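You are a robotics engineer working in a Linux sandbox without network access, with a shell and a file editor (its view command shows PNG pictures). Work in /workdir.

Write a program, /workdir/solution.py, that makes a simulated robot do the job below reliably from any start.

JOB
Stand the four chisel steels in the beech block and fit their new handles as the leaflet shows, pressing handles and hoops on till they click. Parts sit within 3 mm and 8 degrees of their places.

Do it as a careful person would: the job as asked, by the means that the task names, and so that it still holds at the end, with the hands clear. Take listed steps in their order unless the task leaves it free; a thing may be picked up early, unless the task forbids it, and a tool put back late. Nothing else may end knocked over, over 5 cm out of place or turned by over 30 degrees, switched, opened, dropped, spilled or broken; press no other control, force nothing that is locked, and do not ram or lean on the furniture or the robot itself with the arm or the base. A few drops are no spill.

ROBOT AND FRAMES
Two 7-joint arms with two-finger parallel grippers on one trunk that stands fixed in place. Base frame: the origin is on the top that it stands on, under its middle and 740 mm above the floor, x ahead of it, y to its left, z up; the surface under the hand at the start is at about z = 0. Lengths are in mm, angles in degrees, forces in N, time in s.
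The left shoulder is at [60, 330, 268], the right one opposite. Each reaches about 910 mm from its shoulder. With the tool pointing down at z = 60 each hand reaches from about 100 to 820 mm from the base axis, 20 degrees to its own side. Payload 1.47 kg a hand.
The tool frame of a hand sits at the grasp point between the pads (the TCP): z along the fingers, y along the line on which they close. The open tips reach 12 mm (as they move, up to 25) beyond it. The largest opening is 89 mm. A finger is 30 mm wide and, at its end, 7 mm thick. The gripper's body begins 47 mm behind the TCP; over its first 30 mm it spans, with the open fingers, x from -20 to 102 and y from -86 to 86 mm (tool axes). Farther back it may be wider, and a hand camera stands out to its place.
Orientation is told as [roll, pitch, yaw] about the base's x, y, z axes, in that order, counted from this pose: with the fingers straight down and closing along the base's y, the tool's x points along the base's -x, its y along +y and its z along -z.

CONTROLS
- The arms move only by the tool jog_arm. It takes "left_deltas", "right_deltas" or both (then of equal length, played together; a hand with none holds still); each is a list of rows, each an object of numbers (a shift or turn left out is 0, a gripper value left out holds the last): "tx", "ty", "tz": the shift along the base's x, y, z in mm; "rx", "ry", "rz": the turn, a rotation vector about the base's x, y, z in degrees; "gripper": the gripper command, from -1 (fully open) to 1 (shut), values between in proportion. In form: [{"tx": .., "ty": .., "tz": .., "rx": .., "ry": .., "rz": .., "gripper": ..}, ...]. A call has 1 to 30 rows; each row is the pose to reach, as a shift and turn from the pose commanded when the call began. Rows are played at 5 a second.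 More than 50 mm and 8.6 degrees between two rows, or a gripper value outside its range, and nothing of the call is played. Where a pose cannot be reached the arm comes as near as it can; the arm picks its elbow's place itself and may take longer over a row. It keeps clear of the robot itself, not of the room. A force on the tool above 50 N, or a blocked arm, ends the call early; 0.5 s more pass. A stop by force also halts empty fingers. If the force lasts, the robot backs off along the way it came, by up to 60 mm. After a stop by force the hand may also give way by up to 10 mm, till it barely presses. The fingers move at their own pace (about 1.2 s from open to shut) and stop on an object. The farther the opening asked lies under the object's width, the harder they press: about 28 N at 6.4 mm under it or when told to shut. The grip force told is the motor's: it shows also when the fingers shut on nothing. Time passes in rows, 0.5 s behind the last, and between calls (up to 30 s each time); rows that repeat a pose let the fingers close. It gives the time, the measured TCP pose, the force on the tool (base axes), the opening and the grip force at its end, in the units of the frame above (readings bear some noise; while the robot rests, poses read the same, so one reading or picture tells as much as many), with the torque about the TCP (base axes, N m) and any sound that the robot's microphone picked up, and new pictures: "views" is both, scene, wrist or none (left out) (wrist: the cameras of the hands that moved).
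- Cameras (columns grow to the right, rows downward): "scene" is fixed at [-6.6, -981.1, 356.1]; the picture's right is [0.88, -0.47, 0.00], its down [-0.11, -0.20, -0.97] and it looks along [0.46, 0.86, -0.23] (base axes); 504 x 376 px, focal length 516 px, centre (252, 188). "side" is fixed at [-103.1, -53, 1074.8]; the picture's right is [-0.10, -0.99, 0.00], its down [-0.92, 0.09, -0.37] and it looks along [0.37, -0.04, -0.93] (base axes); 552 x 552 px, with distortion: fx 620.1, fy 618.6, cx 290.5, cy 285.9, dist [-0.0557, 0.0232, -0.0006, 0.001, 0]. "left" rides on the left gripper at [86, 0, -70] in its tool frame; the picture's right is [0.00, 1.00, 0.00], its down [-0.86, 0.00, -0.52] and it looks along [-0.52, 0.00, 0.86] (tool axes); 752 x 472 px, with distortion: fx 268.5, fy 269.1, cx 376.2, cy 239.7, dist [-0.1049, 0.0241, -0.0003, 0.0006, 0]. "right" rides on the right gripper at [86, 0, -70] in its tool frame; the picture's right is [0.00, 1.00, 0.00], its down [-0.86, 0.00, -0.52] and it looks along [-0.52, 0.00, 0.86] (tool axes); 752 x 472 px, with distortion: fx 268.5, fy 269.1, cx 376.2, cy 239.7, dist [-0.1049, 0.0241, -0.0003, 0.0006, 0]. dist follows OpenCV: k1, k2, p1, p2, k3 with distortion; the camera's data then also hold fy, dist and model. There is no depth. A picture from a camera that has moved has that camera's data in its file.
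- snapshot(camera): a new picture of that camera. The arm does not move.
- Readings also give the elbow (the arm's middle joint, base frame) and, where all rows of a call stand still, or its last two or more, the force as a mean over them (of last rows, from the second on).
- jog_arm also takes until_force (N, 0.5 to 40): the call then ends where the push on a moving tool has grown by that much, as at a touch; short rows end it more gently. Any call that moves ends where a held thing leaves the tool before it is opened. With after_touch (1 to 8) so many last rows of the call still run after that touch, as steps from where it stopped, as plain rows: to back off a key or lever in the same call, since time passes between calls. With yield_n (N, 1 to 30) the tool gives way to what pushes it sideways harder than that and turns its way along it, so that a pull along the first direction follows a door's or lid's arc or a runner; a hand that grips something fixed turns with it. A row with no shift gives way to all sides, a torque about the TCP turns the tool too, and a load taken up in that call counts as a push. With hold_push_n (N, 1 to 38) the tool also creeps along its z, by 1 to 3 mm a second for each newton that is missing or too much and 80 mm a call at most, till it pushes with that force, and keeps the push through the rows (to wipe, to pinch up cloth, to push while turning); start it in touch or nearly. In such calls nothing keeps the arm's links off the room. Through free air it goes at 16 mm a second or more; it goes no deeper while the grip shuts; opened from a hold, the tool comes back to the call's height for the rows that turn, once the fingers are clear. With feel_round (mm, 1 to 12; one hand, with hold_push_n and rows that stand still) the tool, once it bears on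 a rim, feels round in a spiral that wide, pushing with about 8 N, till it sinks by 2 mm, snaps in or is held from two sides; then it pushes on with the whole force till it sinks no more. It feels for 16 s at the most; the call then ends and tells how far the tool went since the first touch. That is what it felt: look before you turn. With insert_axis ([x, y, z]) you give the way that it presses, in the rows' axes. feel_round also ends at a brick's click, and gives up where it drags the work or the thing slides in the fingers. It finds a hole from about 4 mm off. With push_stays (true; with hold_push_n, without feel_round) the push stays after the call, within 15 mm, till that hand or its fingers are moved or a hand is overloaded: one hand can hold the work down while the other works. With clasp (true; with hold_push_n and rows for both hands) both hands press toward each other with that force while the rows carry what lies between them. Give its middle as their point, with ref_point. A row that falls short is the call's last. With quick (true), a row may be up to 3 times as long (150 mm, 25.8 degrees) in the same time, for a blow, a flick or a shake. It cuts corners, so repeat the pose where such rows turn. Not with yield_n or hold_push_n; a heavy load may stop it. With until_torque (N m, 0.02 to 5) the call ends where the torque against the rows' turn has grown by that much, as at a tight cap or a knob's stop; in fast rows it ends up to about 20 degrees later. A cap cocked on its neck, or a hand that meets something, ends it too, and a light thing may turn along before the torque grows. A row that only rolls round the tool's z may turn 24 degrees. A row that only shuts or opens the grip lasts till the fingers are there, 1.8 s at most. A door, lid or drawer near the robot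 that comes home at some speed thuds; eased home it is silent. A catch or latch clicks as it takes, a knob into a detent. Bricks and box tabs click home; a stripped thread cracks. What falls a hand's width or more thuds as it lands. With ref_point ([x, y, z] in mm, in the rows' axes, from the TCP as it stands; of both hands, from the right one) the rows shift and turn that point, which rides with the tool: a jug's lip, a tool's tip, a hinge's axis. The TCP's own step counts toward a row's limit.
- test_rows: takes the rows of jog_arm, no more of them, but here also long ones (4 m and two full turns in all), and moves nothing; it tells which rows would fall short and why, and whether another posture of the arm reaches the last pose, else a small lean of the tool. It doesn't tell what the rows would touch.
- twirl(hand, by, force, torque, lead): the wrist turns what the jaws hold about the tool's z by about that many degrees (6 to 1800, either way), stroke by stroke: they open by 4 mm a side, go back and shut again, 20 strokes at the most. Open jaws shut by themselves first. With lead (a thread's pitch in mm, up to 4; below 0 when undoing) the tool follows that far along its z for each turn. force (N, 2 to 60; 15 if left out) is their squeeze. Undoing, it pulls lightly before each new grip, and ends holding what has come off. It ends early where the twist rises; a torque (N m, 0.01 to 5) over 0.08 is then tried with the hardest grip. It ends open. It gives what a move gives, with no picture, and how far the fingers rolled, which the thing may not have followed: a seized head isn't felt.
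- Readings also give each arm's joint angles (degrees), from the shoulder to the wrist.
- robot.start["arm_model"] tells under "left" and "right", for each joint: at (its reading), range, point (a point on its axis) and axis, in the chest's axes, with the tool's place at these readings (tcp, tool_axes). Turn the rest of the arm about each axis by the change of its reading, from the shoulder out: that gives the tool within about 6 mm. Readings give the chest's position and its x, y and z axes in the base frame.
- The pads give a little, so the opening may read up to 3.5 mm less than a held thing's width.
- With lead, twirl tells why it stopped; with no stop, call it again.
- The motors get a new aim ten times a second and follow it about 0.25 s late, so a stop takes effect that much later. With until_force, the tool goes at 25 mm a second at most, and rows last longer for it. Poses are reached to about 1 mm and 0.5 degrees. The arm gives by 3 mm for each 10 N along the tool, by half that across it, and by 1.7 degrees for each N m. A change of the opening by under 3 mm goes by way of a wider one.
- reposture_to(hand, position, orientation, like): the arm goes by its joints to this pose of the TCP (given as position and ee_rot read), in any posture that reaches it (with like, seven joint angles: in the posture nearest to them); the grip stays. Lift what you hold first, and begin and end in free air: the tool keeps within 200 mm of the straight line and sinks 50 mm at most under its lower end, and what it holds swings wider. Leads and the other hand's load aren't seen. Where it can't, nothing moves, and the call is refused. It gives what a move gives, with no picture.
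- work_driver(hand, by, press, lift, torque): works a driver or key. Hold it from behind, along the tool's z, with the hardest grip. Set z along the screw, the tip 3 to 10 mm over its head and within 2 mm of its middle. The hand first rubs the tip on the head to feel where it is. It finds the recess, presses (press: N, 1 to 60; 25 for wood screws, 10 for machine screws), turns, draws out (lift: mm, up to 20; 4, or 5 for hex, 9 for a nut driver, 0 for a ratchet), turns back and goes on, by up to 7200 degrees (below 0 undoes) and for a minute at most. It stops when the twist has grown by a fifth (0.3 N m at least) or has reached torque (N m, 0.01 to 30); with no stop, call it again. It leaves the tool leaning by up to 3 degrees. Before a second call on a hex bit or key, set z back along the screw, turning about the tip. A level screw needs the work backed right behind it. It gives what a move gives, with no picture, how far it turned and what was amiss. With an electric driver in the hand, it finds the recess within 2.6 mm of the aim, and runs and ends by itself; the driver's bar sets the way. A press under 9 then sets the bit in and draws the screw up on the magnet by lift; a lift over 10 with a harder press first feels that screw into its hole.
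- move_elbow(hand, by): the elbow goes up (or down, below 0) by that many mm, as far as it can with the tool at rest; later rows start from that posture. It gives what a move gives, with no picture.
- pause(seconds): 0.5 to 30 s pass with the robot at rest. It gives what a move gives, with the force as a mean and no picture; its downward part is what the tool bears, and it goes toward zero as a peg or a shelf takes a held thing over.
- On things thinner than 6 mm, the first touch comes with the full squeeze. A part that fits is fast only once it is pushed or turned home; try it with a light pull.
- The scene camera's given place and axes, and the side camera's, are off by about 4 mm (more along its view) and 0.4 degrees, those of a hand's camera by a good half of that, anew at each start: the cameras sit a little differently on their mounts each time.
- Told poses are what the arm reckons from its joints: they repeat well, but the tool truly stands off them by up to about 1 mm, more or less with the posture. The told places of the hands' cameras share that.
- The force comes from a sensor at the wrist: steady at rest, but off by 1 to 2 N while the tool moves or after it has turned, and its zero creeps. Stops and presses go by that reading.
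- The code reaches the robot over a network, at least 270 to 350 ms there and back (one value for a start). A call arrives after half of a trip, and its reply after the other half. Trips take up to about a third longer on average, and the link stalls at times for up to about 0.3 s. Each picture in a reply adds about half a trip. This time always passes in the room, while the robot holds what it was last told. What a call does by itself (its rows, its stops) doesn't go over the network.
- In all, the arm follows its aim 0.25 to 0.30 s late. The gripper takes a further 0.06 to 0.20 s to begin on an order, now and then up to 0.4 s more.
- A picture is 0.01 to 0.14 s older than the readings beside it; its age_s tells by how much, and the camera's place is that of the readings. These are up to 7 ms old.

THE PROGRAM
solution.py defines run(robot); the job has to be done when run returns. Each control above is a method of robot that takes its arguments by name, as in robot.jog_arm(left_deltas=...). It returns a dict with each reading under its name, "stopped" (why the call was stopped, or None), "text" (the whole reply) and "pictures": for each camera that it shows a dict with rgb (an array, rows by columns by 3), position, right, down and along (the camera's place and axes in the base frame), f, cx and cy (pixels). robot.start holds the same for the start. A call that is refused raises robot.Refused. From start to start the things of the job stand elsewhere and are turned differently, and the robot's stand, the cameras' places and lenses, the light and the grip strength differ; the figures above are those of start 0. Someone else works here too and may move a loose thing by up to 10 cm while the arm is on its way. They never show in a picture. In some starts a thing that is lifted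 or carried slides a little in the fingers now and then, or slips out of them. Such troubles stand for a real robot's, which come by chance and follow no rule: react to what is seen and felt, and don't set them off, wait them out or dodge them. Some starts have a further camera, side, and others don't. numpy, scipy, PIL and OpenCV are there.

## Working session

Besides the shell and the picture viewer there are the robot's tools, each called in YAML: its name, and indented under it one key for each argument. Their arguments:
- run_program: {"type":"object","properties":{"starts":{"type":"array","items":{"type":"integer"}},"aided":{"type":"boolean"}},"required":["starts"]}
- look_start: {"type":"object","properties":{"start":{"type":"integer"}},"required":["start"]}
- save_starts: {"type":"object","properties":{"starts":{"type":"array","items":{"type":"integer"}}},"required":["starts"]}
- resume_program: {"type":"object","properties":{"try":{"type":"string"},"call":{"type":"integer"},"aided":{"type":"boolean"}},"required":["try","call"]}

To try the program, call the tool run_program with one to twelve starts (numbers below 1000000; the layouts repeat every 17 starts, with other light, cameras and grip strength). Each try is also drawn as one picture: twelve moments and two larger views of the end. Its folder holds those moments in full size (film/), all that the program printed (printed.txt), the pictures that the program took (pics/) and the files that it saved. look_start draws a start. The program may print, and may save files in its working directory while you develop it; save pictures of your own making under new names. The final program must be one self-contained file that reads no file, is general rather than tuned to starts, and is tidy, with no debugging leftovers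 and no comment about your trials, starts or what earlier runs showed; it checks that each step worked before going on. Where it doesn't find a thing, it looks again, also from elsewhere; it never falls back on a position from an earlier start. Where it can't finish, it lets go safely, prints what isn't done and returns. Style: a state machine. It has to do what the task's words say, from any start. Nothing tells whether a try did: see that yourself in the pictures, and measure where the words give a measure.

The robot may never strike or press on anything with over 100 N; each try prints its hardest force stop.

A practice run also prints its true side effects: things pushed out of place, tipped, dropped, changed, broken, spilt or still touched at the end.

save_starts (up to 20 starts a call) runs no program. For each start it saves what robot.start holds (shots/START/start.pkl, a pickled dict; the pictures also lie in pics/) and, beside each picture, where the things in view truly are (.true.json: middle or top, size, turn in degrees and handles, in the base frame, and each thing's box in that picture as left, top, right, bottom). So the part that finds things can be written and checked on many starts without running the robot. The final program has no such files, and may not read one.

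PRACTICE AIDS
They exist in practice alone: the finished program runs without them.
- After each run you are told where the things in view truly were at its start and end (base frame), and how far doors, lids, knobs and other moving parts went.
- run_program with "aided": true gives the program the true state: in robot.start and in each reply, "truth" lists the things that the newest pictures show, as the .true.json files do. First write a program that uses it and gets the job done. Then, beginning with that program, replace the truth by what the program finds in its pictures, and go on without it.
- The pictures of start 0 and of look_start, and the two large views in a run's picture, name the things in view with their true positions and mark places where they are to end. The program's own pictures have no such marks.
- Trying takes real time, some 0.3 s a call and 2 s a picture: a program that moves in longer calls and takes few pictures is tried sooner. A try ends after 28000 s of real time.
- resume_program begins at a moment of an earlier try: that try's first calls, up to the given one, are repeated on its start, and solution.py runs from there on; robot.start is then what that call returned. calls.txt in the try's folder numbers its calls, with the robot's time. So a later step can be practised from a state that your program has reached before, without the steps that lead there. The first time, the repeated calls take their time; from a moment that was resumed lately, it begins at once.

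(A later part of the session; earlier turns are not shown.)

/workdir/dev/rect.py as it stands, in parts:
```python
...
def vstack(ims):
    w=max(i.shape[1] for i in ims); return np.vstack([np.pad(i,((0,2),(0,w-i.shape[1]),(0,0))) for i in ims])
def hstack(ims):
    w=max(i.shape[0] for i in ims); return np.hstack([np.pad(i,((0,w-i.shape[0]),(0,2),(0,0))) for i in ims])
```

run_program:
  starts: [206,219,225,226,227,228,234,236,237,238,240,241]

```text
start 206: the program ran to its end; ended at 957 s after 437 calls; force stops 0; side effects: none; picture: runs/045_start206/film.png
truly, at the start (base frame, mm): narrow chisel steel middle [469.0, 235.0, 88.0], turned -90.0 degrees; brass ferrule middle [423.0, 69.0, 20.0], turned -119.0 degrees; medium chisel steel middle [389.0, 315.0, 88.0], turned -90.0 degrees; brass ferrule middle [462.0, 177.0, 20.0], turned 162.0 degrees; wide chisel steel middle [469.0, 315.0, 88.0], turned -90.0 degrees; brass ferrule middle [562.0, 328.0, 8.0], turned -28.0 degrees; broadest chisel steel middle [506.0, 377.0, 17.0], turned -94.0 degrees; brass ferrule middle [231.0, 63.0, 20.0], turned 144.0 degrees; ash handle middle [458.0, -448.0, 15.0], turned 175.0 degrees; steel hoop middle [414.0, -127.0, 18.0], turned -16.0 degrees; boxwood handle middle [453.0, -257.0, 69.0], turned -126.0 degrees; steel hoop middle [247.0, -43.0, 18.0], turned 125.0 degrees; stained handle middle [565.0, -251.0, 57.0], turned 45.0 degrees; steel hoop middle [523.0, -326.0, 14.0], turned -21.0 degrees; walnut handle middle [375.0, -249.0, 69.0], turned -117.0 degrees; steel hoop middle [208.0, -340.0, 14.0], turned 30.0 degrees
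truly, at the end (base frame, mm): narrow chisel steel middle [334.0, 117.0, 100.0], turned -90.0 degrees; brass ferrule middle [334.0, 117.0, 148.0], turned -119.0 degrees; medium chisel steel middle [335.0, 39.0, 100.0], turned -93.0 degrees; brass ferrule middle [335.0, -39.0, 148.0], turned 133.0 degrees; wide chisel steel middle [335.0, -39.0, 100.0], turned -90.0 degrees; brass ferrule middle [336.0, -117.0, 148.0], turned -88.0 degrees; broadest chisel steel middle [336.0, -116.0, 100.0], turned -90.0 degrees; brass ferrule middle [336.0, 39.0, 148.0], turned 159.0 degrees; ash handle middle [334.0, 117.0, 200.0], turned 179.0 degrees; steel hoop middle [334.0, 117.0, 249.0], turned -2.0 degrees; boxwood handle middle [336.0, 39.0, 200.0], turned -111.0 degrees; steel hoop middle [336.0, 39.0, 249.0], turned 125.0 degrees; stained handle middle [335.0, -39.0, 200.0], turned 15.0 degrees; steel hoop middle [335.0, -39.0, 249.0], turned 89.0 degrees; walnut handle middle [336.0, -116.0, 200.0], turned -87.0 degrees; steel hoop middle [336.0, -116.0, 249.0], turned 23.0 degrees
a hoop is not where it was
All four chisels are fitted.

start 219: the program ran to its end; ended at 981 s after 434 calls; force stops 0; side effects: none; picture: runs/045_start219/film.png
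truly, at the start (base frame, mm): narrow chisel steel middle [469.0, 185.0, 88.0], turned -90.0 degrees; brass ferrule middle [175.0, 50.0, 8.0], turned 91.0 degrees; medium chisel steel middle [389.0, 265.0, 88.0], turned -90.0 degrees; brass ferrule middle [166.0, 225.0, 8.0], turned -95.0 degrees; wide chisel steel middle [469.0, 265.0, 88.0], turned -90.0 degrees; brass ferrule middle [332.0, 138.0, 20.0], turned 177.0 degrees; broadest chisel steel middle [318.0, 277.0, 21.0], turned -162.0 degrees; brass ferrule middle [201.0, 285.0, 8.0], turned -17.0 degrees; ash handle middle [220.0, -233.0, 69.0], turned -63.0 degrees; steel hoop middle [508.0, -55.0, 18.0], turned -61.0 degrees; boxwood handle middle [232.0, -434.0, 69.0], turned -16.0 degrees; steel hoop middle [139.0, -103.0, 6.0], turned 72.0 degrees; stained handle middle [500.0, 45.0, 69.0], turned 80.0 degrees; steel hoop middle [235.0, 8.0, 18.0], turned -23.0 degrees; walnut handle middle [573.0, -501.0, 15.0], turned -81.0 degrees; steel hoop middle [328.0, -454.0, 6.0], turned -167.0 degrees
truly, at the end (base frame, mm): narrow chisel steel middle [334.0, 67.0, 100.0], turned -90.0 degrees; brass ferrule middle [334.0, -11.0, 148.0], turned 106.0 degrees; medium chisel steel middle [334.0, -10.0, 100.0], turned -90.0 degrees; brass ferrule middle [334.0, -167.0, 148.0], turned -51.0 degrees; wide chisel steel middle [334.0, -89.0, 100.0], turned -90.0 degrees; brass ferrule middle [334.0, 68.0, 148.0], turned 162.0 degrees; broadest chisel steel middle [335.0, -167.0, 100.0], turned 90.0 degrees; brass ferrule middle [334.0, -90.0, 148.0], turned -63.0 degrees; ash handle middle [334.0, 67.0, 200.0], turned -33.0 degrees; steel hoop middle [334.0, -167.0, 249.0], turned -61.0 degrees; boxwood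 handle middle [334.0, -10.0, 200.0], turned -16.0 degrees; steel hoop middle [334.0, -10.0, 249.0], turned 102.0 degrees; stained handle middle [334.0, -89.0, 200.0], turned 50.0 degrees; steel hoop middle [334.0, 67.0, 249.0], turned -9.0 degrees; walnut handle middle [334.0, -167.0, 200.0], turned -60.0 degrees; steel hoop middle [334.0, -89.0, 249.0], turned -107.0 degrees
All four chisels are fitted.

start 225: the program ran to its end; ended at 1419 s after 589 calls; force stops 0; side effects: none; picture: runs/045_start225/film.png
truly, at the start (base frame, mm): narrow chisel steel middle [469.0, 235.0, 88.0], turned -90.0 degrees; brass ferrule middle [388.0, 358.0, 20.0], turned 153.0 degrees; medium chisel steel middle [389.0, 315.0, 88.0], turned -90.0 degrees; brass ferrule middle [466.0, 17.0, 20.0], turned -176.0 degrees; wide chisel steel middle [469.0, 315.0, 88.0], turned -90.0 degrees; brass ferrule middle [340.0, 263.0, 20.0], turned -130.0 degrees; broadest chisel steel middle [423.0, 187.0, 19.0], turned 170.0 degrees; brass ferrule middle [235.0, 259.0, 20.0], turned 131.0 degrees; ash handle middle [220.0, -319.0, 69.0], turned -129.0 degrees; steel hoop middle [339.0, -198.0, 18.0], turned -81.0 degrees; boxwood handle middle [247.0, -133.0, 69.0], turned 15.0 degrees; steel hoop middle [437.0, -376.0, 18.0], turned -7.0 degrees; stained handle middle [232.0, -49.0, 69.0], turned -99.0 degrees; steel hoop middle [445.0, -251.0, 18.0], turned -56.0 degrees; walnut handle middle [462.0, -74.0, 69.0], turned 120.0 degrees; steel hoop middle [252.0, -397.0, 14.0], turned 73.0 degrees
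truly, at the end (base frame, mm): narrow chisel steel middle [336.0, 117.0, 100.0], turned -90.0 degrees; brass ferrule middle [336.0, -39.0, 148.0], turned 92.0 degrees; medium chisel steel middle [334.0, 39.0, 100.0], turned -90.0 degrees; brass ferrule middle [334.0, -118.0, 148.0], turned 94.0 degrees; wide chisel steel middle [336.0, -39.0, 100.0], turned -90.0 degrees; brass ferrule middle [335.0, 117.0, 148.0], turned -160.0 degrees; broadest chisel steel middle [334.0, -117.0, 100.0], turned -90.0 degrees; brass ferrule middle [334.0, 39.0, 148.0], turned 98.0 degrees; ash handle middle [336.0, 117.0, 200.0], turned -129.0 degrees; steel hoop middle [336.0, 117.0, 249.0], turned -50.0 degrees; boxwood handle middle [334.0, 39.0, 200.0], turned 0.0 degrees; steel hoop middle [337.0, -39.0, 249.0], turned 43.0 degrees; stained handle middle [336.0, -39.0, 200.0], turned -114.0 degrees; steel hoop middle [334.0, 39.0, 249.0], turned -11.0 degrees; walnut handle middle [334.0, -117.0, 200.0], turned 121.0 degrees; steel hoop middle [334.0, -117.0, 249.0], turned 47.0 degrees
carry: the left arm was stopped: stopped in row 8 (left hand): the held thing left the tool; the commanded pose is now the measured one
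a 30 mm steel is not where it was
carry: the left arm was stopped: stopped in row 14 (left hand): the held thing left the tool; the commanded pose is now the measured one
a 30 mm steel is not where it was
All four chisels are fitted.

start 226: the program ran to its end; ended at 1408 s after 609 calls; force stops 0; side effects: none; picture: runs/045_start226/film.png
truly, at the start (base frame, mm): narrow chisel steel middle [469.0, 135.0, 88.0], turned -90.0 degrees; brass ferrule middle [393.0, 281.0, 20.0], turned 178.0 degrees; medium chisel steel middle [389.0, 215.0, 88.0], turned -90.0 degrees; brass ferrule middle [271.0, 305.0, 12.0], turned -1.0 degrees; wide chisel steel middle [469.0, 215.0, 88.0], turned -90.0 degrees; brass ferrule middle [288.0, 92.0, 20.0], turned 154.0 degrees; broadest chisel steel middle [234.0, -37.0, 16.0], turned -51.0 degrees; brass ferrule middle [171.0, 44.0, 8.0], turned 8.0 degrees; ash handle middle [157.0, -128.0, 15.0], turned 79.0 degrees; steel hoop middle [249.0, -366.0, 18.0], turned 14.0 degrees; boxwood handle middle [424.0, -391.0, 69.0], turned -143.0 degrees; steel hoop middle [152.0, -225.0, 6.0], turned 19.0 degrees; stained handle middle [430.0, -182.0, 69.0], turned 146.0 degrees; steel hoop middle [470.0, -485.0, 18.0], turned -37.0 degrees; walnut handle middle [225.0, -481.0, 69.0], turned -178.0 degrees; steel hoop middle [181.0, -311.0, 6.0], turned 58.0 degrees
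truly, at the end (base frame, mm): narrow chisel steel middle [334.0, 17.0, 100.0], turned -90.0 degrees; brass ferrule middle [334.0, -138.0, 148.0], turned 132.0 degrees; medium chisel steel middle [336.0, -60.0, 100.0], turned -90.0 degrees; wide chisel steel middle [334.0, -139.0, 100.0], turned -90.0 degrees; brass ferrule middle [334.0, 17.0, 148.0], turned 152.0 degrees; broadest chisel steel middle [334.0, -217.0, 100.0], turned -90.0 degrees; ash handle middle [334.0, 17.0, 200.0], turned -75.0 degrees; steel hoop middle [334.0, 17.0, 249.0], turned 75.0 degrees; boxwood handle middle [336.0, -60.0, 200.0], turned -76.0 degrees; steel hoop middle [334.0, -139.0, 249.0], turned 4.0 degrees; stained handle middle [334.0, -139.0, 200.0], turned 160.0 degrees; steel hoop middle [334.0, -217.0, 249.0], turned 8.0 degrees; walnut handle middle [334.0, -217.0, 200.0], turned -179.0 degrees; steel hoop middle [337.0, -60.0, 249.0], turned 87.0 degrees
approach: no way found for the right arm
carry: the right arm was stopped: stopped in row 8 (right hand): the held thing left the tool; the commanded pose is now the measured one
a handle is not where it was
carry: the right arm was stopped: stopped in row 8 (right hand): the held thing left the tool; the commanded pose is now the measured one
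a handle is not where it was
All four chisels are fitted.

start 227: the program ran to its end; ended at 1032 s after 464 calls; force stops 0; side effects: none; picture: runs/045_start227/film.png
truly, at the start (base frame, mm): narrow chisel steel middle [469.0, 235.0, 88.0], turned -90.0 degrees; brass ferrule middle [263.0, 346.0, 20.0], turned 100.0 degrees; medium chisel steel middle [389.0, 315.0, 88.0], turned -90.0 degrees; brass ferrule middle [251.0, -27.0, 20.0], turned -47.0 degrees; wide chisel steel middle [469.0, 315.0, 88.0], turned -90.0 degrees; brass ferrule middle [242.0, 198.0, 20.0], turned -90.0 degrees; broadest chisel steel middle [217.0, 154.0, 15.0], turned -123.0 degrees; brass ferrule middle [422.0, 13.0, 20.0], turned -170.0 degrees; ash handle middle [534.0, -252.0, 57.0], turned -85.0 degrees; steel hoop middle [471.0, -340.0, 18.0], turned -104.0 degrees; boxwood handle middle [496.0, -133.0, 69.0], turned -96.0 degrees; steel hoop middle [182.0, -341.0, 6.0], turned -85.0 degrees; stained handle middle [171.0, -171.0, 57.0], turned 102.0 degrees; steel hoop middle [244.0, -96.0, 18.0], turned -145.0 degrees; walnut handle middle [433.0, -47.0, 69.0], turned 2.0 degrees; steel hoop middle [371.0, -220.0, 18.0], turned -156.0 degrees
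truly, at the end (base frame, mm): narrow chisel steel middle [334.0, 117.0, 100.0], turned -90.0 degrees; brass ferrule middle [335.0, 39.0, 148.0], turned 55.0 degrees; medium chisel steel middle [335.0, 39.0, 100.0], turned -90.0 degrees; brass ferrule middle [334.0, 117.0, 148.0], turned -49.0 degrees; wide chisel steel middle [334.0, -39.0, 100.0], turned -90.0 degrees; brass ferrule middle [334.0, -117.0, 148.0], turned -120.0 degrees; broadest chisel steel middle [335.0, -117.0, 100.0], turned 90.0 degrees; brass ferrule middle [335.0, -39.0, 148.0], turned 175.0 degrees; ash handle middle [334.0, 117.0, 200.0], turned -40.0 degrees; steel hoop middle [334.0, 117.0, 249.0], turned -44.0 degrees; boxwood handle middle [335.0, 39.0, 200.0], turned -66.0 degrees; steel hoop middle [334.0, -117.0, 249.0], turned 83.0 degrees; stained handle middle [334.0, -39.0, 200.0], turned 13.0 degrees; steel hoop middle [334.0, -39.0, 249.0], turned -144.0 degrees; walnut handle middle [334.0, -117.0, 200.0], turned -13.0 degrees; steel hoop middle [334.0, 39.0, 249.0], turned -127.0 degrees
All four chisels are fitted.

start 228: the program ran to its end; ended at 1104 s after 395 calls; force stops 0; side effects: none; picture: runs/045_start228/film.png
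truly, at the start (base frame, mm): narrow chisel steel middle [469.0, 135.0, 88.0], turned -90.0 degrees; brass ferrule middle [171.0, 86.0, 8.0], turned 127.0 degrees; medium chisel steel middle [389.0, 215.0, 88.0], turned -90.0 degrees; brass ferrule middle [525.0, 162.0, 13.0], turned 63.0 degrees; wide chisel steel middle [469.0, 215.0, 88.0], turned -90.0 degrees; brass ferrule middle [546.0, 209.0, 8.0], turned 68.0 degrees; broadest chisel steel middle [502.0, 301.0, 10.0], turned -99.0 degrees; brass ferrule middle [156.0, 203.0, 8.0], turned -20.0 degrees; ash handle middle [447.0, -117.0, 69.0], turned 76.0 degrees; steel hoop middle [220.0, -146.0, 18.0], turned -157.0 degrees; boxwood handle middle [464.0, -238.0, 69.0], turned 21.0 degrees; steel hoop middle [414.0, -284.0, 18.0], turned 89.0 degrees; stained handle middle [466.0, -59.0, 69.0], turned -174.0 degrees; steel hoop middle [208.0, -309.0, 14.0], turned 37.0 degrees; walnut handle middle [463.0, -183.0, 69.0], turned 71.0 degrees; steel hoop middle [244.0, -484.0, 18.0], turned -121.0 degrees
truly, at the end (base frame, mm): narrow chisel steel middle [336.0, 17.0, 100.0], turned -92.0 degrees; brass ferrule middle [171.0, 86.0, 8.0], turned 127.0 degrees; medium chisel steel middle [335.0, -61.0, 100.0], turned -88.0 degrees; brass ferrule middle [525.0, 162.0, 13.0], turned 63.0 degrees; wide chisel steel middle [336.0, -139.0, 100.0], turned -90.0 degrees; brass ferrule middle [546.0, 209.0, 8.0], turned 68.0 degrees; broadest chisel steel middle [510.0, 307.0, 15.0], turned 44.0 degrees; brass ferrule middle [156.0, 203.0, 8.0], turned -20.0 degrees; ash handle middle [447.0, -117.0, 69.0], turned 76.0 degrees; steel hoop middle [220.0, -146.0, 18.0], turned -157.0 degrees; boxwood handle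 middle [464.0, -238.0, 69.0], turned 21.0 degrees; steel hoop middle [414.0, -284.0, 18.0], turned 89.0 degrees; stained handle middle [466.0, -59.0, 69.0], turned -174.0 degrees; steel hoop middle [208.0, -309.0, 14.0], turned 36.0 degrees; walnut handle middle [463.0, -183.0, 69.0], turned 71.0 degrees; steel hoop middle [244.0, -484.0, 18.0], turned -121.0 degrees
take: the fingers did not get hold of the 30 mm steel
a 30 mm steel is not where it was
take: the left arm was stopped: stopped in row 4 (left hand): the held thing left the tool; the commanded pose is now the measured one
a 30 mm steel is not where it was
a 30 mm steel is not where it was
Not done: ferrule in slot 1, handle in slot 1, hoop in slot 1, ferrule in slot 2, handle in slot 2, hoop in slot 2, ferrule in slot 3, handle in slot 3, hoop in slot 3, 30 mm steel in slot 4, ferrule in slot 4, handle in slot 4, hoop in slot 4

start 234: the program ran to its end; ended at 1124 s after 496 calls; force stops 0; side effects: none; picture: runs/045_start234/film.png
truly, at the start (base frame, mm): narrow chisel steel middle [469.0, 335.0, 88.0], turned -90.0 degrees; brass ferrule middle [185.0, 388.0, 8.0], turned -116.0 degrees; medium chisel steel middle [389.0, 415.0, 88.0], turned -90.0 degrees; brass ferrule middle [285.0, 447.0, 20.0], turned -110.0 degrees; wide chisel steel middle [469.0, 415.0, 88.0], turned -90.0 degrees; brass ferrule middle [205.0, 118.0, 14.0], turned -52.0 degrees; broadest chisel steel middle [487.0, 29.0, 19.0], turned -27.0 degrees; brass ferrule middle [445.0, 112.0, 20.0], turned 49.0 degrees; ash handle middle [510.0, -61.0, 69.0], turned 7.0 degrees; steel hoop middle [223.0, -293.0, 14.0], turned 100.0 degrees; boxwood handle middle [187.0, -103.0, 57.0], turned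 -29.0 degrees; steel hoop middle [485.0, -242.0, 18.0], turned -1.0 degrees; stained handle middle [175.0, 82.0, 19.0], turned -67.0 degrees; steel hoop middle [330.0, -255.0, 18.0], turned -171.0 degrees; walnut handle middle [324.0, -311.0, 57.0], turned 14.0 degrees; steel hoop middle [237.0, -20.0, 18.0], turned -26.0 degrees
truly, at the end (base frame, mm): narrow chisel steel middle [336.0, 217.0, 100.0], turned -90.0 degrees; brass ferrule middle [336.0, 138.0, 148.0], turned -177.0 degrees; medium chisel steel middle [336.0, 139.0, 100.0], turned -90.0 degrees; brass ferrule middle [336.0, 216.0, 148.0], turned -164.0 degrees; wide chisel steel middle [336.0, 61.0, 100.0], turned -90.0 degrees; brass ferrule middle [336.0, -17.0, 148.0], turned 4.0 degrees; broadest chisel steel middle [336.0, -17.0, 100.0], turned -90.0 degrees; brass ferrule middle [336.0, 61.0, 148.0], turned 34.0 degrees; ash handle middle [337.0, 217.0, 200.0], turned 37.0 degrees; steel hoop middle [337.0, -17.0, 249.0], turned 41.0 degrees; boxwood handle middle [336.0, 139.0, 200.0], turned 17.0 degrees; steel hoop middle [337.0, 217.0, 249.0], turned -1.0 degrees; stained handle middle [336.0, 61.0, 200.0], turned -76.0 degrees; steel hoop middle [337.0, 61.0, 249.0], turned -156.0 degrees; walnut handle middle [336.0, -17.0, 200.0], turned 58.0 degrees; steel hoop middle [337.0, 139.0, 249.0], turned -26.0 degrees
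the 30 mm steel stopped 42 mm short of its seat
All four chisels are fitted.

start 236: the program ran to its end; ended at 1013 s after 441 calls; force stops 0; side effects: none; picture: runs/045_start236/film.png
truly, at the start (base frame, mm): narrow chisel steel middle [469.0, 185.0, 88.0], turned -90.0 degrees; brass ferrule middle [175.0, 50.0, 8.0], turned 91.0 degrees; medium chisel steel middle [389.0, 265.0, 88.0], turned -90.0 degrees; brass ferrule middle [166.0, 225.0, 8.0], turned -95.0 degrees; wide chisel steel middle [469.0, 265.0, 88.0], turned -90.0 degrees; brass ferrule middle [332.0, 138.0, 20.0], turned 177.0 degrees; broadest chisel steel middle [318.0, 277.0, 21.0], turned -162.0 degrees; brass ferrule middle [201.0, 285.0, 8.0], turned -17.0 degrees; ash handle middle [220.0, -233.0, 69.0], turned -63.0 degrees; steel hoop middle [508.0, -55.0, 18.0], turned -61.0 degrees; boxwood handle middle [232.0, -434.0, 69.0], turned -17.0 degrees; steel hoop middle [139.0, -103.0, 6.0], turned 72.0 degrees; stained handle middle [500.0, 45.0, 69.0], turned 80.0 degrees; steel hoop middle [235.0, 8.0, 18.0], turned -24.0 degrees; walnut handle middle [573.0, -501.0, 15.0], turned -81.0 degrees; steel hoop middle [328.0, -454.0, 6.0], turned -167.0 degrees
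truly, at the end (base frame, mm): narrow chisel steel middle [334.0, 67.0, 100.0], turned -90.0 degrees; brass ferrule middle [336.0, -89.0, 148.0], turned 105.0 degrees; medium chisel steel middle [334.0, -11.0, 100.0], turned -90.0 degrees; brass ferrule middle [334.0, -11.0, 148.0], turned -96.0 degrees; wide chisel steel middle [336.0, -89.0, 100.0], turned -90.0 degrees; brass ferrule middle [335.0, 67.0, 148.0], turned 162.0 degrees; broadest chisel steel middle [336.0, -167.0, 100.0], turned 90.0 degrees; brass ferrule middle [335.0, -167.0, 148.0], turned -137.0 degrees; ash handle middle [334.0, 67.0, 200.0], turned -33.0 degrees; steel hoop middle [336.0, -167.0, 249.0], turned -60.0 degrees; boxwood handle middle [334.0, -11.0, 200.0], turned -16.0 degrees; steel hoop middle [334.0, 67.0, 249.0], turned 103.0 degrees; stained handle middle [336.0, -89.0, 200.0], turned 49.0 degrees; steel hoop middle [334.0, -11.0, 249.0], turned -8.0 degrees; walnut handle middle [336.0, -167.0, 200.0], turned -60.0 degrees; steel hoop middle [336.0, -89.0, 249.0], turned -106.0 degrees
align: the left arm fell short of its goal
All four chisels are fitted.

start 237: the program ran to its end; ended at 1139 s after 490 calls; force stops 0; side effects: none; picture: runs/045_start237/film.png
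truly, at the start (base frame, mm): narrow chisel steel middle [419.0, 285.0, 88.0], turned -90.0 degrees; brass ferrule middle [278.0, 430.0, 20.0], turned 158.0 degrees; medium chisel steel middle [339.0, 365.0, 88.0], turned -90.0 degrees; brass ferrule middle [399.0, 161.0, 20.0], turned 119.0 degrees; wide chisel steel middle [419.0, 365.0, 88.0], turned -90.0 degrees; brass ferrule middle [248.0, 324.0, 20.0], turned -38.0 degrees; broadest chisel steel middle [569.0, 433.0, 7.0], turned -52.0 degrees; brass ferrule middle [130.0, 88.0, 8.0], turned -4.0 degrees; ash handle middle [281.0, -196.0, 69.0], turned -175.0 degrees; steel hoop middle [158.0, 2.0, 14.0], turned -103.0 degrees; boxwood handle middle [43.0, -96.0, 15.0], turned 139.0 degrees; steel hoop middle [426.0, -64.0, 18.0], turned 118.0 degrees; stained handle middle [380.0, -332.0, 69.0], turned -33.0 degrees; steel hoop middle [379.0, 115.0, 18.0], turned -19.0 degrees; walnut handle middle [205.0, -323.0, 27.0], turned 96.0 degrees; steel hoop middle [556.0, -208.0, 6.0], turned 122.0 degrees
truly, at the end (base frame, mm): narrow chisel steel middle [286.0, 167.0, 100.0], turned -90.0 degrees; brass ferrule middle [284.0, -67.0, 148.0], turned 68.0 degrees; medium chisel steel middle [286.0, 90.0, 100.0], turned -90.0 degrees; brass ferrule middle [285.0, 167.0, 148.0], turned 106.0 degrees; wide chisel steel middle [284.0, 11.0, 100.0], turned -90.0 degrees; brass ferrule middle [285.0, 90.0, 148.0], turned -83.0 degrees; broadest chisel steel middle [284.0, -67.0, 100.0], turned -90.0 degrees; brass ferrule middle [284.0, 11.0, 148.0], turned -34.0 degrees; ash handle middle [286.0, 167.0, 200.0], turned -145.0 degrees; steel hoop middle [283.0, -67.0, 249.0], turned -154.0 degrees; boxwood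 handle middle [286.0, 90.0, 200.0], turned 76.0 degrees; steel hoop middle [286.0, 167.0, 249.0], turned 149.0 degrees; stained handle middle [284.0, 11.0, 200.0], turned 27.0 degrees; steel hoop middle [286.0, 90.0, 249.0], turned -35.0 degrees; walnut handle middle [284.0, -67.0, 200.0], turned 166.0 degrees; steel hoop middle [284.0, 11.0, 249.0], turned 167.0 degrees
carry: no way found for the right arm
All four chisels are fitted.

start 238: the program ran to its end; ended at 1177 s after 514 calls; force stops 0; side effects: none; picture: runs/045_start238/film.png
truly, at the start (base frame, mm): narrow chisel steel middle [469.0, 135.0, 88.0], turned -90.0 degrees; brass ferrule middle [468.0, 275.0, 20.0], turned -151.0 degrees; medium chisel steel middle [389.0, 215.0, 88.0], turned -90.0 degrees; brass ferrule middle [503.0, 96.0, 20.0], turned 45.0 degrees; wide chisel steel middle [469.0, 215.0, 88.0], turned -90.0 degrees; brass ferrule middle [233.0, -12.0, 20.0], turned -133.0 degrees; broadest chisel steel middle [483.0, 26.0, 19.0], turned -176.0 degrees; brass ferrule middle [166.0, 217.0, 8.0], turned -59.0 degrees; ash handle middle [351.0, -335.0, 69.0], turned -56.0 degrees; steel hoop middle [434.0, -87.0, 18.0], turned -14.0 degrees; boxwood handle middle [482.0, -314.0, 69.0], turned 111.0 degrees; steel hoop middle [523.0, -434.0, 14.0], turned -63.0 degrees; stained handle middle [158.0, -248.0, 15.0], turned -92.0 degrees; steel hoop middle [323.0, -442.0, 18.0], turned -139.0 degrees; walnut handle middle [259.0, -429.0, 69.0], turned 76.0 degrees; steel hoop middle [243.0, -140.0, 18.0], turned 48.0 degrees
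truly, at the end (base frame, mm): narrow chisel steel middle [334.0, 17.0, 100.0], turned -90.0 degrees; brass ferrule middle [335.0, -217.0, 148.0], turned 162.0 degrees; medium chisel steel middle [335.0, -61.0, 100.0], turned -90.0 degrees; brass ferrule middle [335.0, -139.0, 148.0], turned 14.0 degrees; wide chisel steel middle [334.0, -139.0, 100.0], turned -90.0 degrees; brass ferrule middle [335.0, 17.0, 148.0], turned -147.0 degrees; broadest chisel steel middle [335.0, -216.0, 100.0], turned -90.0 degrees; brass ferrule middle [335.0, -61.0, 148.0], turned -75.0 degrees; ash handle middle [334.0, 17.0, 200.0], turned -11.0 degrees; steel hoop middle [334.0, -61.0, 249.0], turned 2.0 degrees; boxwood handle middle [334.0, -61.0, 200.0], turned 158.0 degrees; steel hoop middle [334.0, -216.0, 249.0], turned 65.0 degrees; stained handle middle [334.0, -139.0, 200.0], turned 120.0 degrees; steel hoop middle [334.0, 17.0, 249.0], turned -64.0 degrees; walnut handle middle [334.0, -216.0, 200.0], turned 77.0 degrees; steel hoop middle [334.0, -139.0, 249.0], turned 63.0 degrees
a ferrule is not where it was
All four chisels are fitted.

start 240: the program ran to its end; ended at 1024 s after 459 calls; force stops 0; side effects: none; picture: runs/045_start240/film.png
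truly, at the start (base frame, mm): narrow chisel steel middle [469.0, 235.0, 88.0], turned -90.0 degrees; brass ferrule middle [423.0, 69.0, 20.0], turned -119.0 degrees; medium chisel steel middle [389.0, 315.0, 88.0], turned -90.0 degrees; brass ferrule middle [462.0, 177.0, 20.0], turned 162.0 degrees; wide chisel steel middle [469.0, 315.0, 88.0], turned -90.0 degrees; brass ferrule middle [562.0, 328.0, 8.0], turned -28.0 degrees; broadest chisel steel middle [506.0, 377.0, 17.0], turned -94.0 degrees; brass ferrule middle [231.0, 63.0, 20.0], turned 144.0 degrees; ash handle middle [458.0, -448.0, 15.0], turned 175.0 degrees; steel hoop middle [414.0, -127.0, 18.0], turned -16.0 degrees; boxwood handle middle [453.0, -257.0, 69.0], turned -126.0 degrees; steel hoop middle [247.0, -43.0, 18.0], turned 125.0 degrees; stained handle middle [565.0, -251.0, 57.0], turned 45.0 degrees; steel hoop middle [523.0, -326.0, 14.0], turned -21.0 degrees; walnut handle middle [375.0, -249.0, 69.0], turned -117.0 degrees; steel hoop middle [208.0, -340.0, 14.0], turned 30.0 degrees
truly, at the end (base frame, mm): narrow chisel steel middle [334.0, 117.0, 100.0], turned -90.0 degrees; brass ferrule middle [335.0, -40.0, 148.0], turned -135.0 degrees; medium chisel steel middle [334.0, 39.0, 100.0], turned -90.0 degrees; brass ferrule middle [335.0, 117.0, 148.0], turned 148.0 degrees; wide chisel steel middle [334.0, -39.0, 100.0], turned -90.0 degrees; brass ferrule middle [335.0, 38.0, 148.0], turned -73.0 degrees; broadest chisel steel middle [335.0, -117.0, 100.0], turned -90.0 degrees; brass ferrule middle [334.0, -117.0, 148.0], turned 144.0 degrees; ash handle middle [334.0, 117.0, 200.0], turned 0.0 degrees; steel hoop middle [334.0, 117.0, 249.0], turned -1.0 degrees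; boxwood handle middle [334.0, 39.0, 200.0], turned -112.0 degrees; steel hoop middle [334.0, 39.0, 249.0], turned 124.0 degrees; stained handle middle [334.0, -39.0, 200.0], turned 75.0 degrees; steel hoop middle [334.0, -39.0, 249.0], turned 89.0 degrees; walnut handle middle [334.0, -117.0, 200.0], turned -86.0 degrees; steel hoop middle [334.0, -117.0, 249.0], turned 27.0 degrees
the handle stopped 27 mm short of its seat
a hoop is not where it was
All four chisels are fitted.

start 241: the program ran to its end; ended at 1209 s after 559 calls; force stops 0; side effects: none; picture: runs/045_start241/film.png
truly, at the start (base frame, mm): narrow chisel steel middle [469.0, 235.0, 88.0], turned -90.0 degrees; brass ferrule middle [526.0, 243.0, 14.0], turned -76.0 degrees; medium chisel steel middle [389.0, 315.0, 88.0], turned -90.0 degrees; brass ferrule middle [217.0, 329.0, 20.0], turned 4.0 degrees; wide chisel steel middle [469.0, 315.0, 88.0], turned -90.0 degrees; brass ferrule middle [427.0, 365.0, 20.0], turned 178.0 degrees; broadest chisel steel middle [249.0, 96.0, 20.0], turned -148.0 degrees; brass ferrule middle [491.0, 109.0, 20.0], turned 115.0 degrees; ash handle middle [443.0, -261.0, 69.0], turned -43.0 degrees; steel hoop middle [251.0, -444.0, 6.0], turned 114.0 degrees; boxwood handle middle [218.0, -109.0, 69.0], turned -164.0 degrees; steel hoop middle [398.0, -429.0, 6.0], turned 4.0 degrees; stained handle middle [293.0, -238.0, 69.0], turned -29.0 degrees; steel hoop middle [461.0, -85.0, 18.0], turned 143.0 degrees; walnut handle middle [472.0, -371.0, 69.0], turned -118.0 degrees; steel hoop middle [463.0, -142.0, 18.0], turned 94.0 degrees
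truly, at the end (base frame, mm): narrow chisel steel middle [334.0, 117.0, 100.0], turned -90.0 degrees; brass ferrule middle [334.0, -117.0, 148.0], turned -152.0 degrees; medium chisel steel middle [334.0, 39.0, 100.0], turned -90.0 degrees; brass ferrule middle [334.0, 39.0, 148.0], turned -41.0 degrees; wide chisel steel middle [334.0, -39.0, 100.0], turned -90.0 degrees; brass ferrule middle [334.0, 117.0, 148.0], turned 135.0 degrees; broadest chisel steel middle [334.0, -117.0, 100.0], turned -90.0 degrees; brass ferrule middle [334.0, -39.0, 148.0], turned 90.0 degrees; ash handle middle [333.0, 117.0, 200.0], turned 4.0 degrees; steel hoop middle [333.0, -39.0, 249.0], turned -172.0 degrees; boxwood handle middle [333.0, 39.0, 200.0], turned -164.0 degrees; steel hoop middle [333.0, -117.0, 249.0], turned -118.0 degrees; stained handle middle [334.0, -39.0, 200.0], turned -14.0 degrees; steel hoop middle [333.0, 117.0, 249.0], turned 160.0 degrees; walnut handle middle [334.0, -117.0, 200.0], turned -73.0 degrees; steel hoop middle [333.0, 39.0, 249.0], turned 125.0 degrees
take: the left arm was stopped: stopped in row 6 (left hand): the held thing left the tool; the commanded pose is now the measured one
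a 10 mm steel is not where it was
take: the left arm was stopped: stopped in row 6 (left hand): the held thing left the tool; the commanded pose is now the measured one
a 22 mm steel is not where it was
take: the left arm was stopped: stopped in row 6 (left hand): the held thing left the tool; the commanded pose is now the measured one
a ferrule is not where it was
a hoop is not where it was
a hoop is not where it was
All four chisels are fitted.
```

View /workdir/runs/045_start228/film.png

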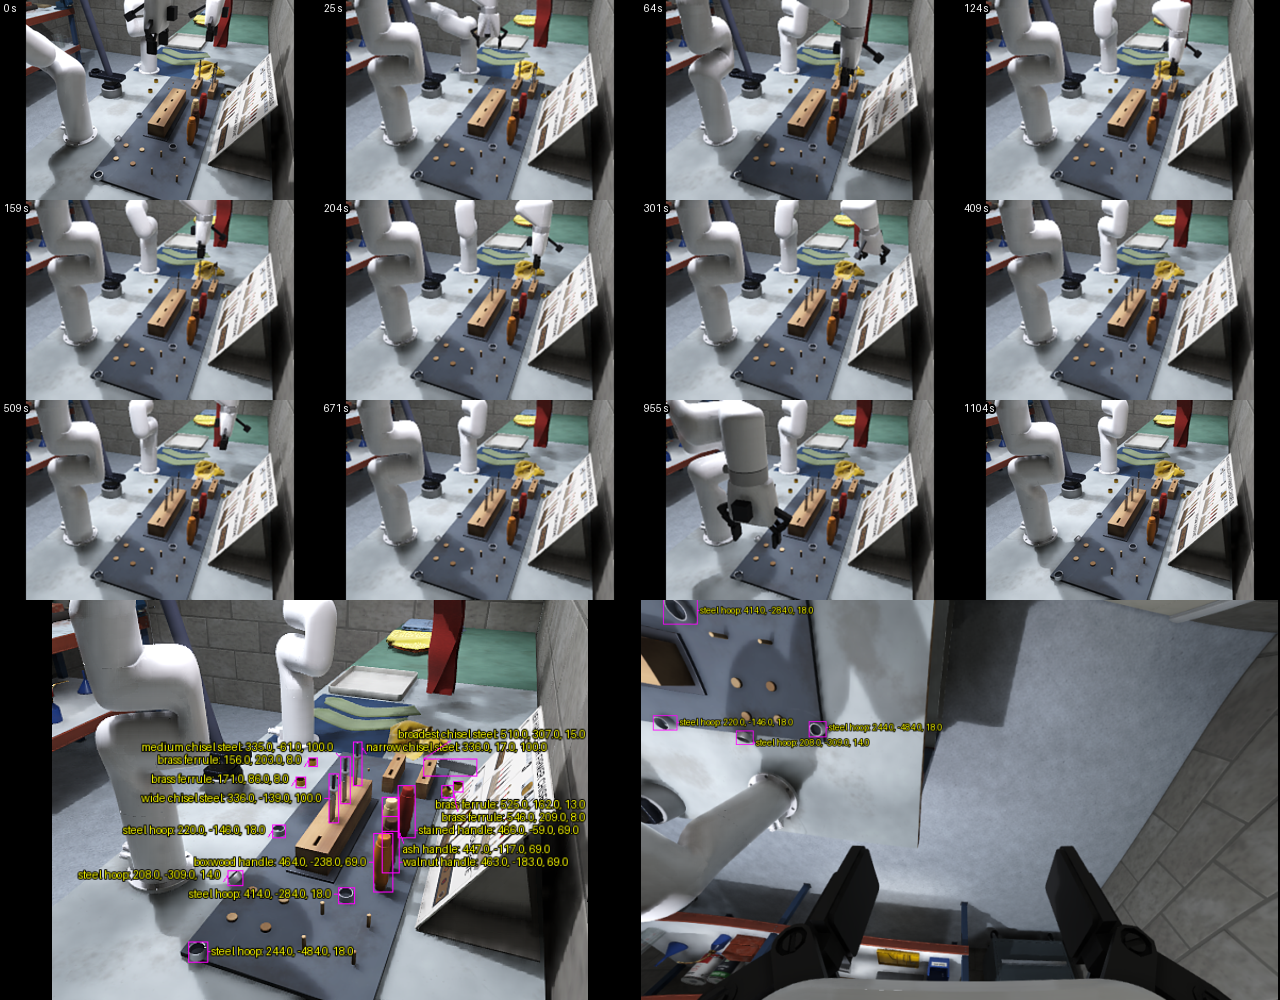

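```bash
cd /workdir; ls runs/045_start228 runs/045_start226/film; ls runs/045_start228/pics | grep png | tr '\n' ' '; echo; sed -n 1,400p runs/045_start228/calls.txt | cut -c1-170 | sed -n 55,175p
```

```text
runs/045_start226/film:
00_0s.png
01_35s.png
02_104s.png
03_174s.png
04_244s.png
05_346s.png
06_485s.png
07_665s.png
08_876s.png
09_1079s.png
10_1264s.png
11_1408s.png

runs/045_start228:
calls.txt
film
film.png
pics
printed.txt
solution.py
000_left.png 000_right.png 000_scene.png 000_side.png 005_left.png 007_left.png 010_left.png 012_left.png 016_left.png 020_left.png 023_left.png 028_right.png 031_right.png 033_right.png 036_right.png 038_right.png 042_right.png 045_right.png 050_left.png 054_left.png 063_left.png 066_left.png 072_left.png 074_left.png 078_left.png 087_left.png 093_left.png 095_left.png 099_left.png 107_left.png 113_left.png 115_left.png 117_left.png 121_left.png 130_left.png 132_left.png 135_left.png 138_left.png 142_left.png 144_left.png 146_left.png 148_left.png 151_left.png 153_left.png 155_left.png 157_left.png 160_left.png 163_left.png 167_right.png 169_right.png 171_right.png 174_right.png 176_right.png 179_right.png 181_right.png 186_left.png 188_left.png 190_left.png 194_left.png 203_left.png 205_left.png 208_left.png 210_left.png 213_left.png 215_left.png 217_left.png 219_left.png 221_left.png 224_left.png 226_left.png 231_right.png 233_right.png 235_right.png 237_right.png 239_right.png 243_right.png 245_right.png 250_left.png 252_left.png 254_left.png 256_left.png 258_left.png 261_left.png 263_left.png 268_right.png 270_right.png 272_right.png 274_right.png 276_right.png 279_right.png 281_right.png 286_left.png 288_left.png 290_left.png 292_left.png 294_left.png 296_left.png 299_left.png 301_left.png 303_left.png 305_left.png 308_left.png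 311_left.png 313_left.png 317_right.png 319_right.png 322_right.png 324_right.png 326_right.png 329_right.png 331_right.png 336_left.png 338_left.png 340_left.png 342_left.png 344_left.png 347_left.png 349_left.png 353_right.png 355_right.png 358_right.png 360_right.png 362_right.png 365_right.png 367_right.png 372_left.png 374_left.png 376_left.png 378_left.png 381_left.png 384_left.png 386_left.png 390_right.png 392_right.png 394_right.png 397_right.png 400_right.png 403_right.png 405_right.png 410_left.png 412_left.png 414_left.png 416_left.png 418_left.png 421_left.png 423_left.png 427_right.png 429_right.png 431_right.png 433_right.png 435_right.png 439_right.png 441_right.png 
55 145.1 s jog_arm
56 146.5 s jog_arm
57 147.1 s test_rows
58 150.4 s jog_arm
59 154.9 s jog_arm
60 155.2 s test_rows
61 157.4 s jog_arm
62 158.0 s test_rows
63 159.5 s jog_arm
64 164.1 s jog_arm
65 166.2 s jog_arm
66 168.2 s jog_arm
67 168.6 s test_rows
68 171.9 s jog_arm
69 172.3 s test_rows
70 174.6 s jog_arm
71 180.1 s jog_arm
72 181.9 s jog_arm
73 183.6 s jog_arm
74 184.2 s test_rows
75 187.8 s jog_arm
76 192.5 s jog_arm
77 192.8 s test_rows
78 195.1 s jog_arm
79 195.7 s test_rows
80 197.1 s jog_arm
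81 201.8 s jog_arm
82 203.8 s jog_arm
83 206.1 s jog_arm
84 206.4 s test_rows
85 209.9 s jog_arm
86 210.4 s test_rows
87 212.7 s jog_arm
88 218.0 s jog_arm
89 219.9 s jog_arm
90 221.6 s jog_arm
91 222.2 s test_rows
92 226.7 s jog_arm
93 227.3 s test_rows
94 231.9 s jog_arm
95 237.5 s jog_arm
96 237.9 s test_rows
97 240.7 s jog_arm
98 241.2 s test_rows
99 242.6 s jog_arm
100 245.9 s jog_arm
101 248.2 s jog_arm
102 252.0 s jog_arm
103 253.4 s jog_arm
104 253.9 s test_rows
105 258.1 s jog_arm
106 258.6 s test_rows
107 262.5 s jog_arm
108 263.1 s test_rows
109 267.7 s jog_arm
110 268.2 s test_rows
111 275.1 s jog_arm
112 277.8 s jog_arm
113 301.1 s test_rows
114 303.0 s jog_arm
115 303.6 s test_rows
116 309.9 s jog_arm
117 310.7 s test_rows
118 314.6 s jog_arm
119 315.3 s test_rows
120 320.2 s jog_arm
121 320.7 s test_rows
122 322.9 s jog_arm
123 323.4 s test_rows
124 326.9 s jog_arm
125 327.4 s test_rows
126 330.0 s jog_arm
127 330.7 s test_rows
128 333.7 s jog_arm
129 335.8 s move_elbow
130 336.1 s test_rows
131 339.6 s jog_arm
132 340.0 s test_rows
133 342.3 s jog_arm
134 346.1 s jog_arm
135 347.7 s reposture_to
136 348.0 s test_rows
137 353.1 s jog_arm
138 353.6 s test_rows
139 355.9 s jog_arm
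140 356.3 s test_rows
141 359.8 s jog_arm
142 360.2 s test_rows
143 362.9 s jog_arm
144 363.4 s test_rows
145 366.5 s jog_arm
146 368.5 s move_elbow
147 368.8 s test_rows
148 372.1 s jog_arm
149 372.5 s test_rows
150 374.8 s jog_arm
151 408.6 s jog_arm
152 410.2 s reposture_to
153 410.5 s test_rows
154 414.9 s jog_arm
155 415.5 s test_rows
156 420.9 s jog_arm
157 421.6 s test_rows
158 425.4 s jog_arm
159 430.2 s jog_arm
160 430.5 s test_rows
161 436.6 s jog_arm
162 437.0 s test_rows
163 438.5 s jog_arm
164 441.5 s jog_arm
165 443.5 s jog_arm
166 445.0 s jog_arm
167 447.1 s jog_arm
168 448.7 s jog_arm
169 449.1 s test_rows
170 451.6 s jog_arm
171 452.0 s test_rows
172 455.1 s jog_arm
173 455.6 s test_rows
174 461.0 s jog_arm
175 461.6 s test_rows
```

```bash
cd /workdir; cat dev/mont.py | head -30; python - <<'E'
import cv2,numpy as np
d='runs/045_start228/pics/'
F=['115_left','117_left','121_left','130_left','132_left','135_left','186_left','190_left','194_left','203_left','205_left','208_left']
ims=[]
for f in F:
    im=cv2.imread(d+f+'.png'); im=cv2.resize(im,(564,354)); cv2.putText(im,f,(5,20),0,.7,(0,0,255),2); ims.append(im)
cv2.imwrite('/tmp/m.png',np.vstack([np.hstack(ims[i:i+3]) for i in range(0,12,3)]))
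E
```

```text
import sys,cv2,numpy as np
def mont(files,cols,out,scale=1.0):
    ims=[cv2.imread(f) if isinstance(f,str) else f for f in files]
    ims=[cv2.resize(i,None,fx=scale,fy=scale,interpolation=cv2.INTER_AREA if scale<1 else cv2.INTER_CUBIC) for i in ims]
    h=max(i.shape[0] for i in ims); w=max(i.shape[1] for i in ims)
    rows=(len(ims)+cols-1)//cols
    M=np.zeros((rows*h,cols*w,3),np.uint8)
    for k,i in enumerate(ims):
        M[(k//cols)*h:(k//cols)*h+i.shape[0],(k%cols)*w:(k%cols)*w+i.shape[1]]=i
    cv2.imwrite(out,M)
if __name__=='__main__':
    mont(sys.argv[4:],int(sys.argv[2]),sys.argv[1],float(sys.argv[3]))
```

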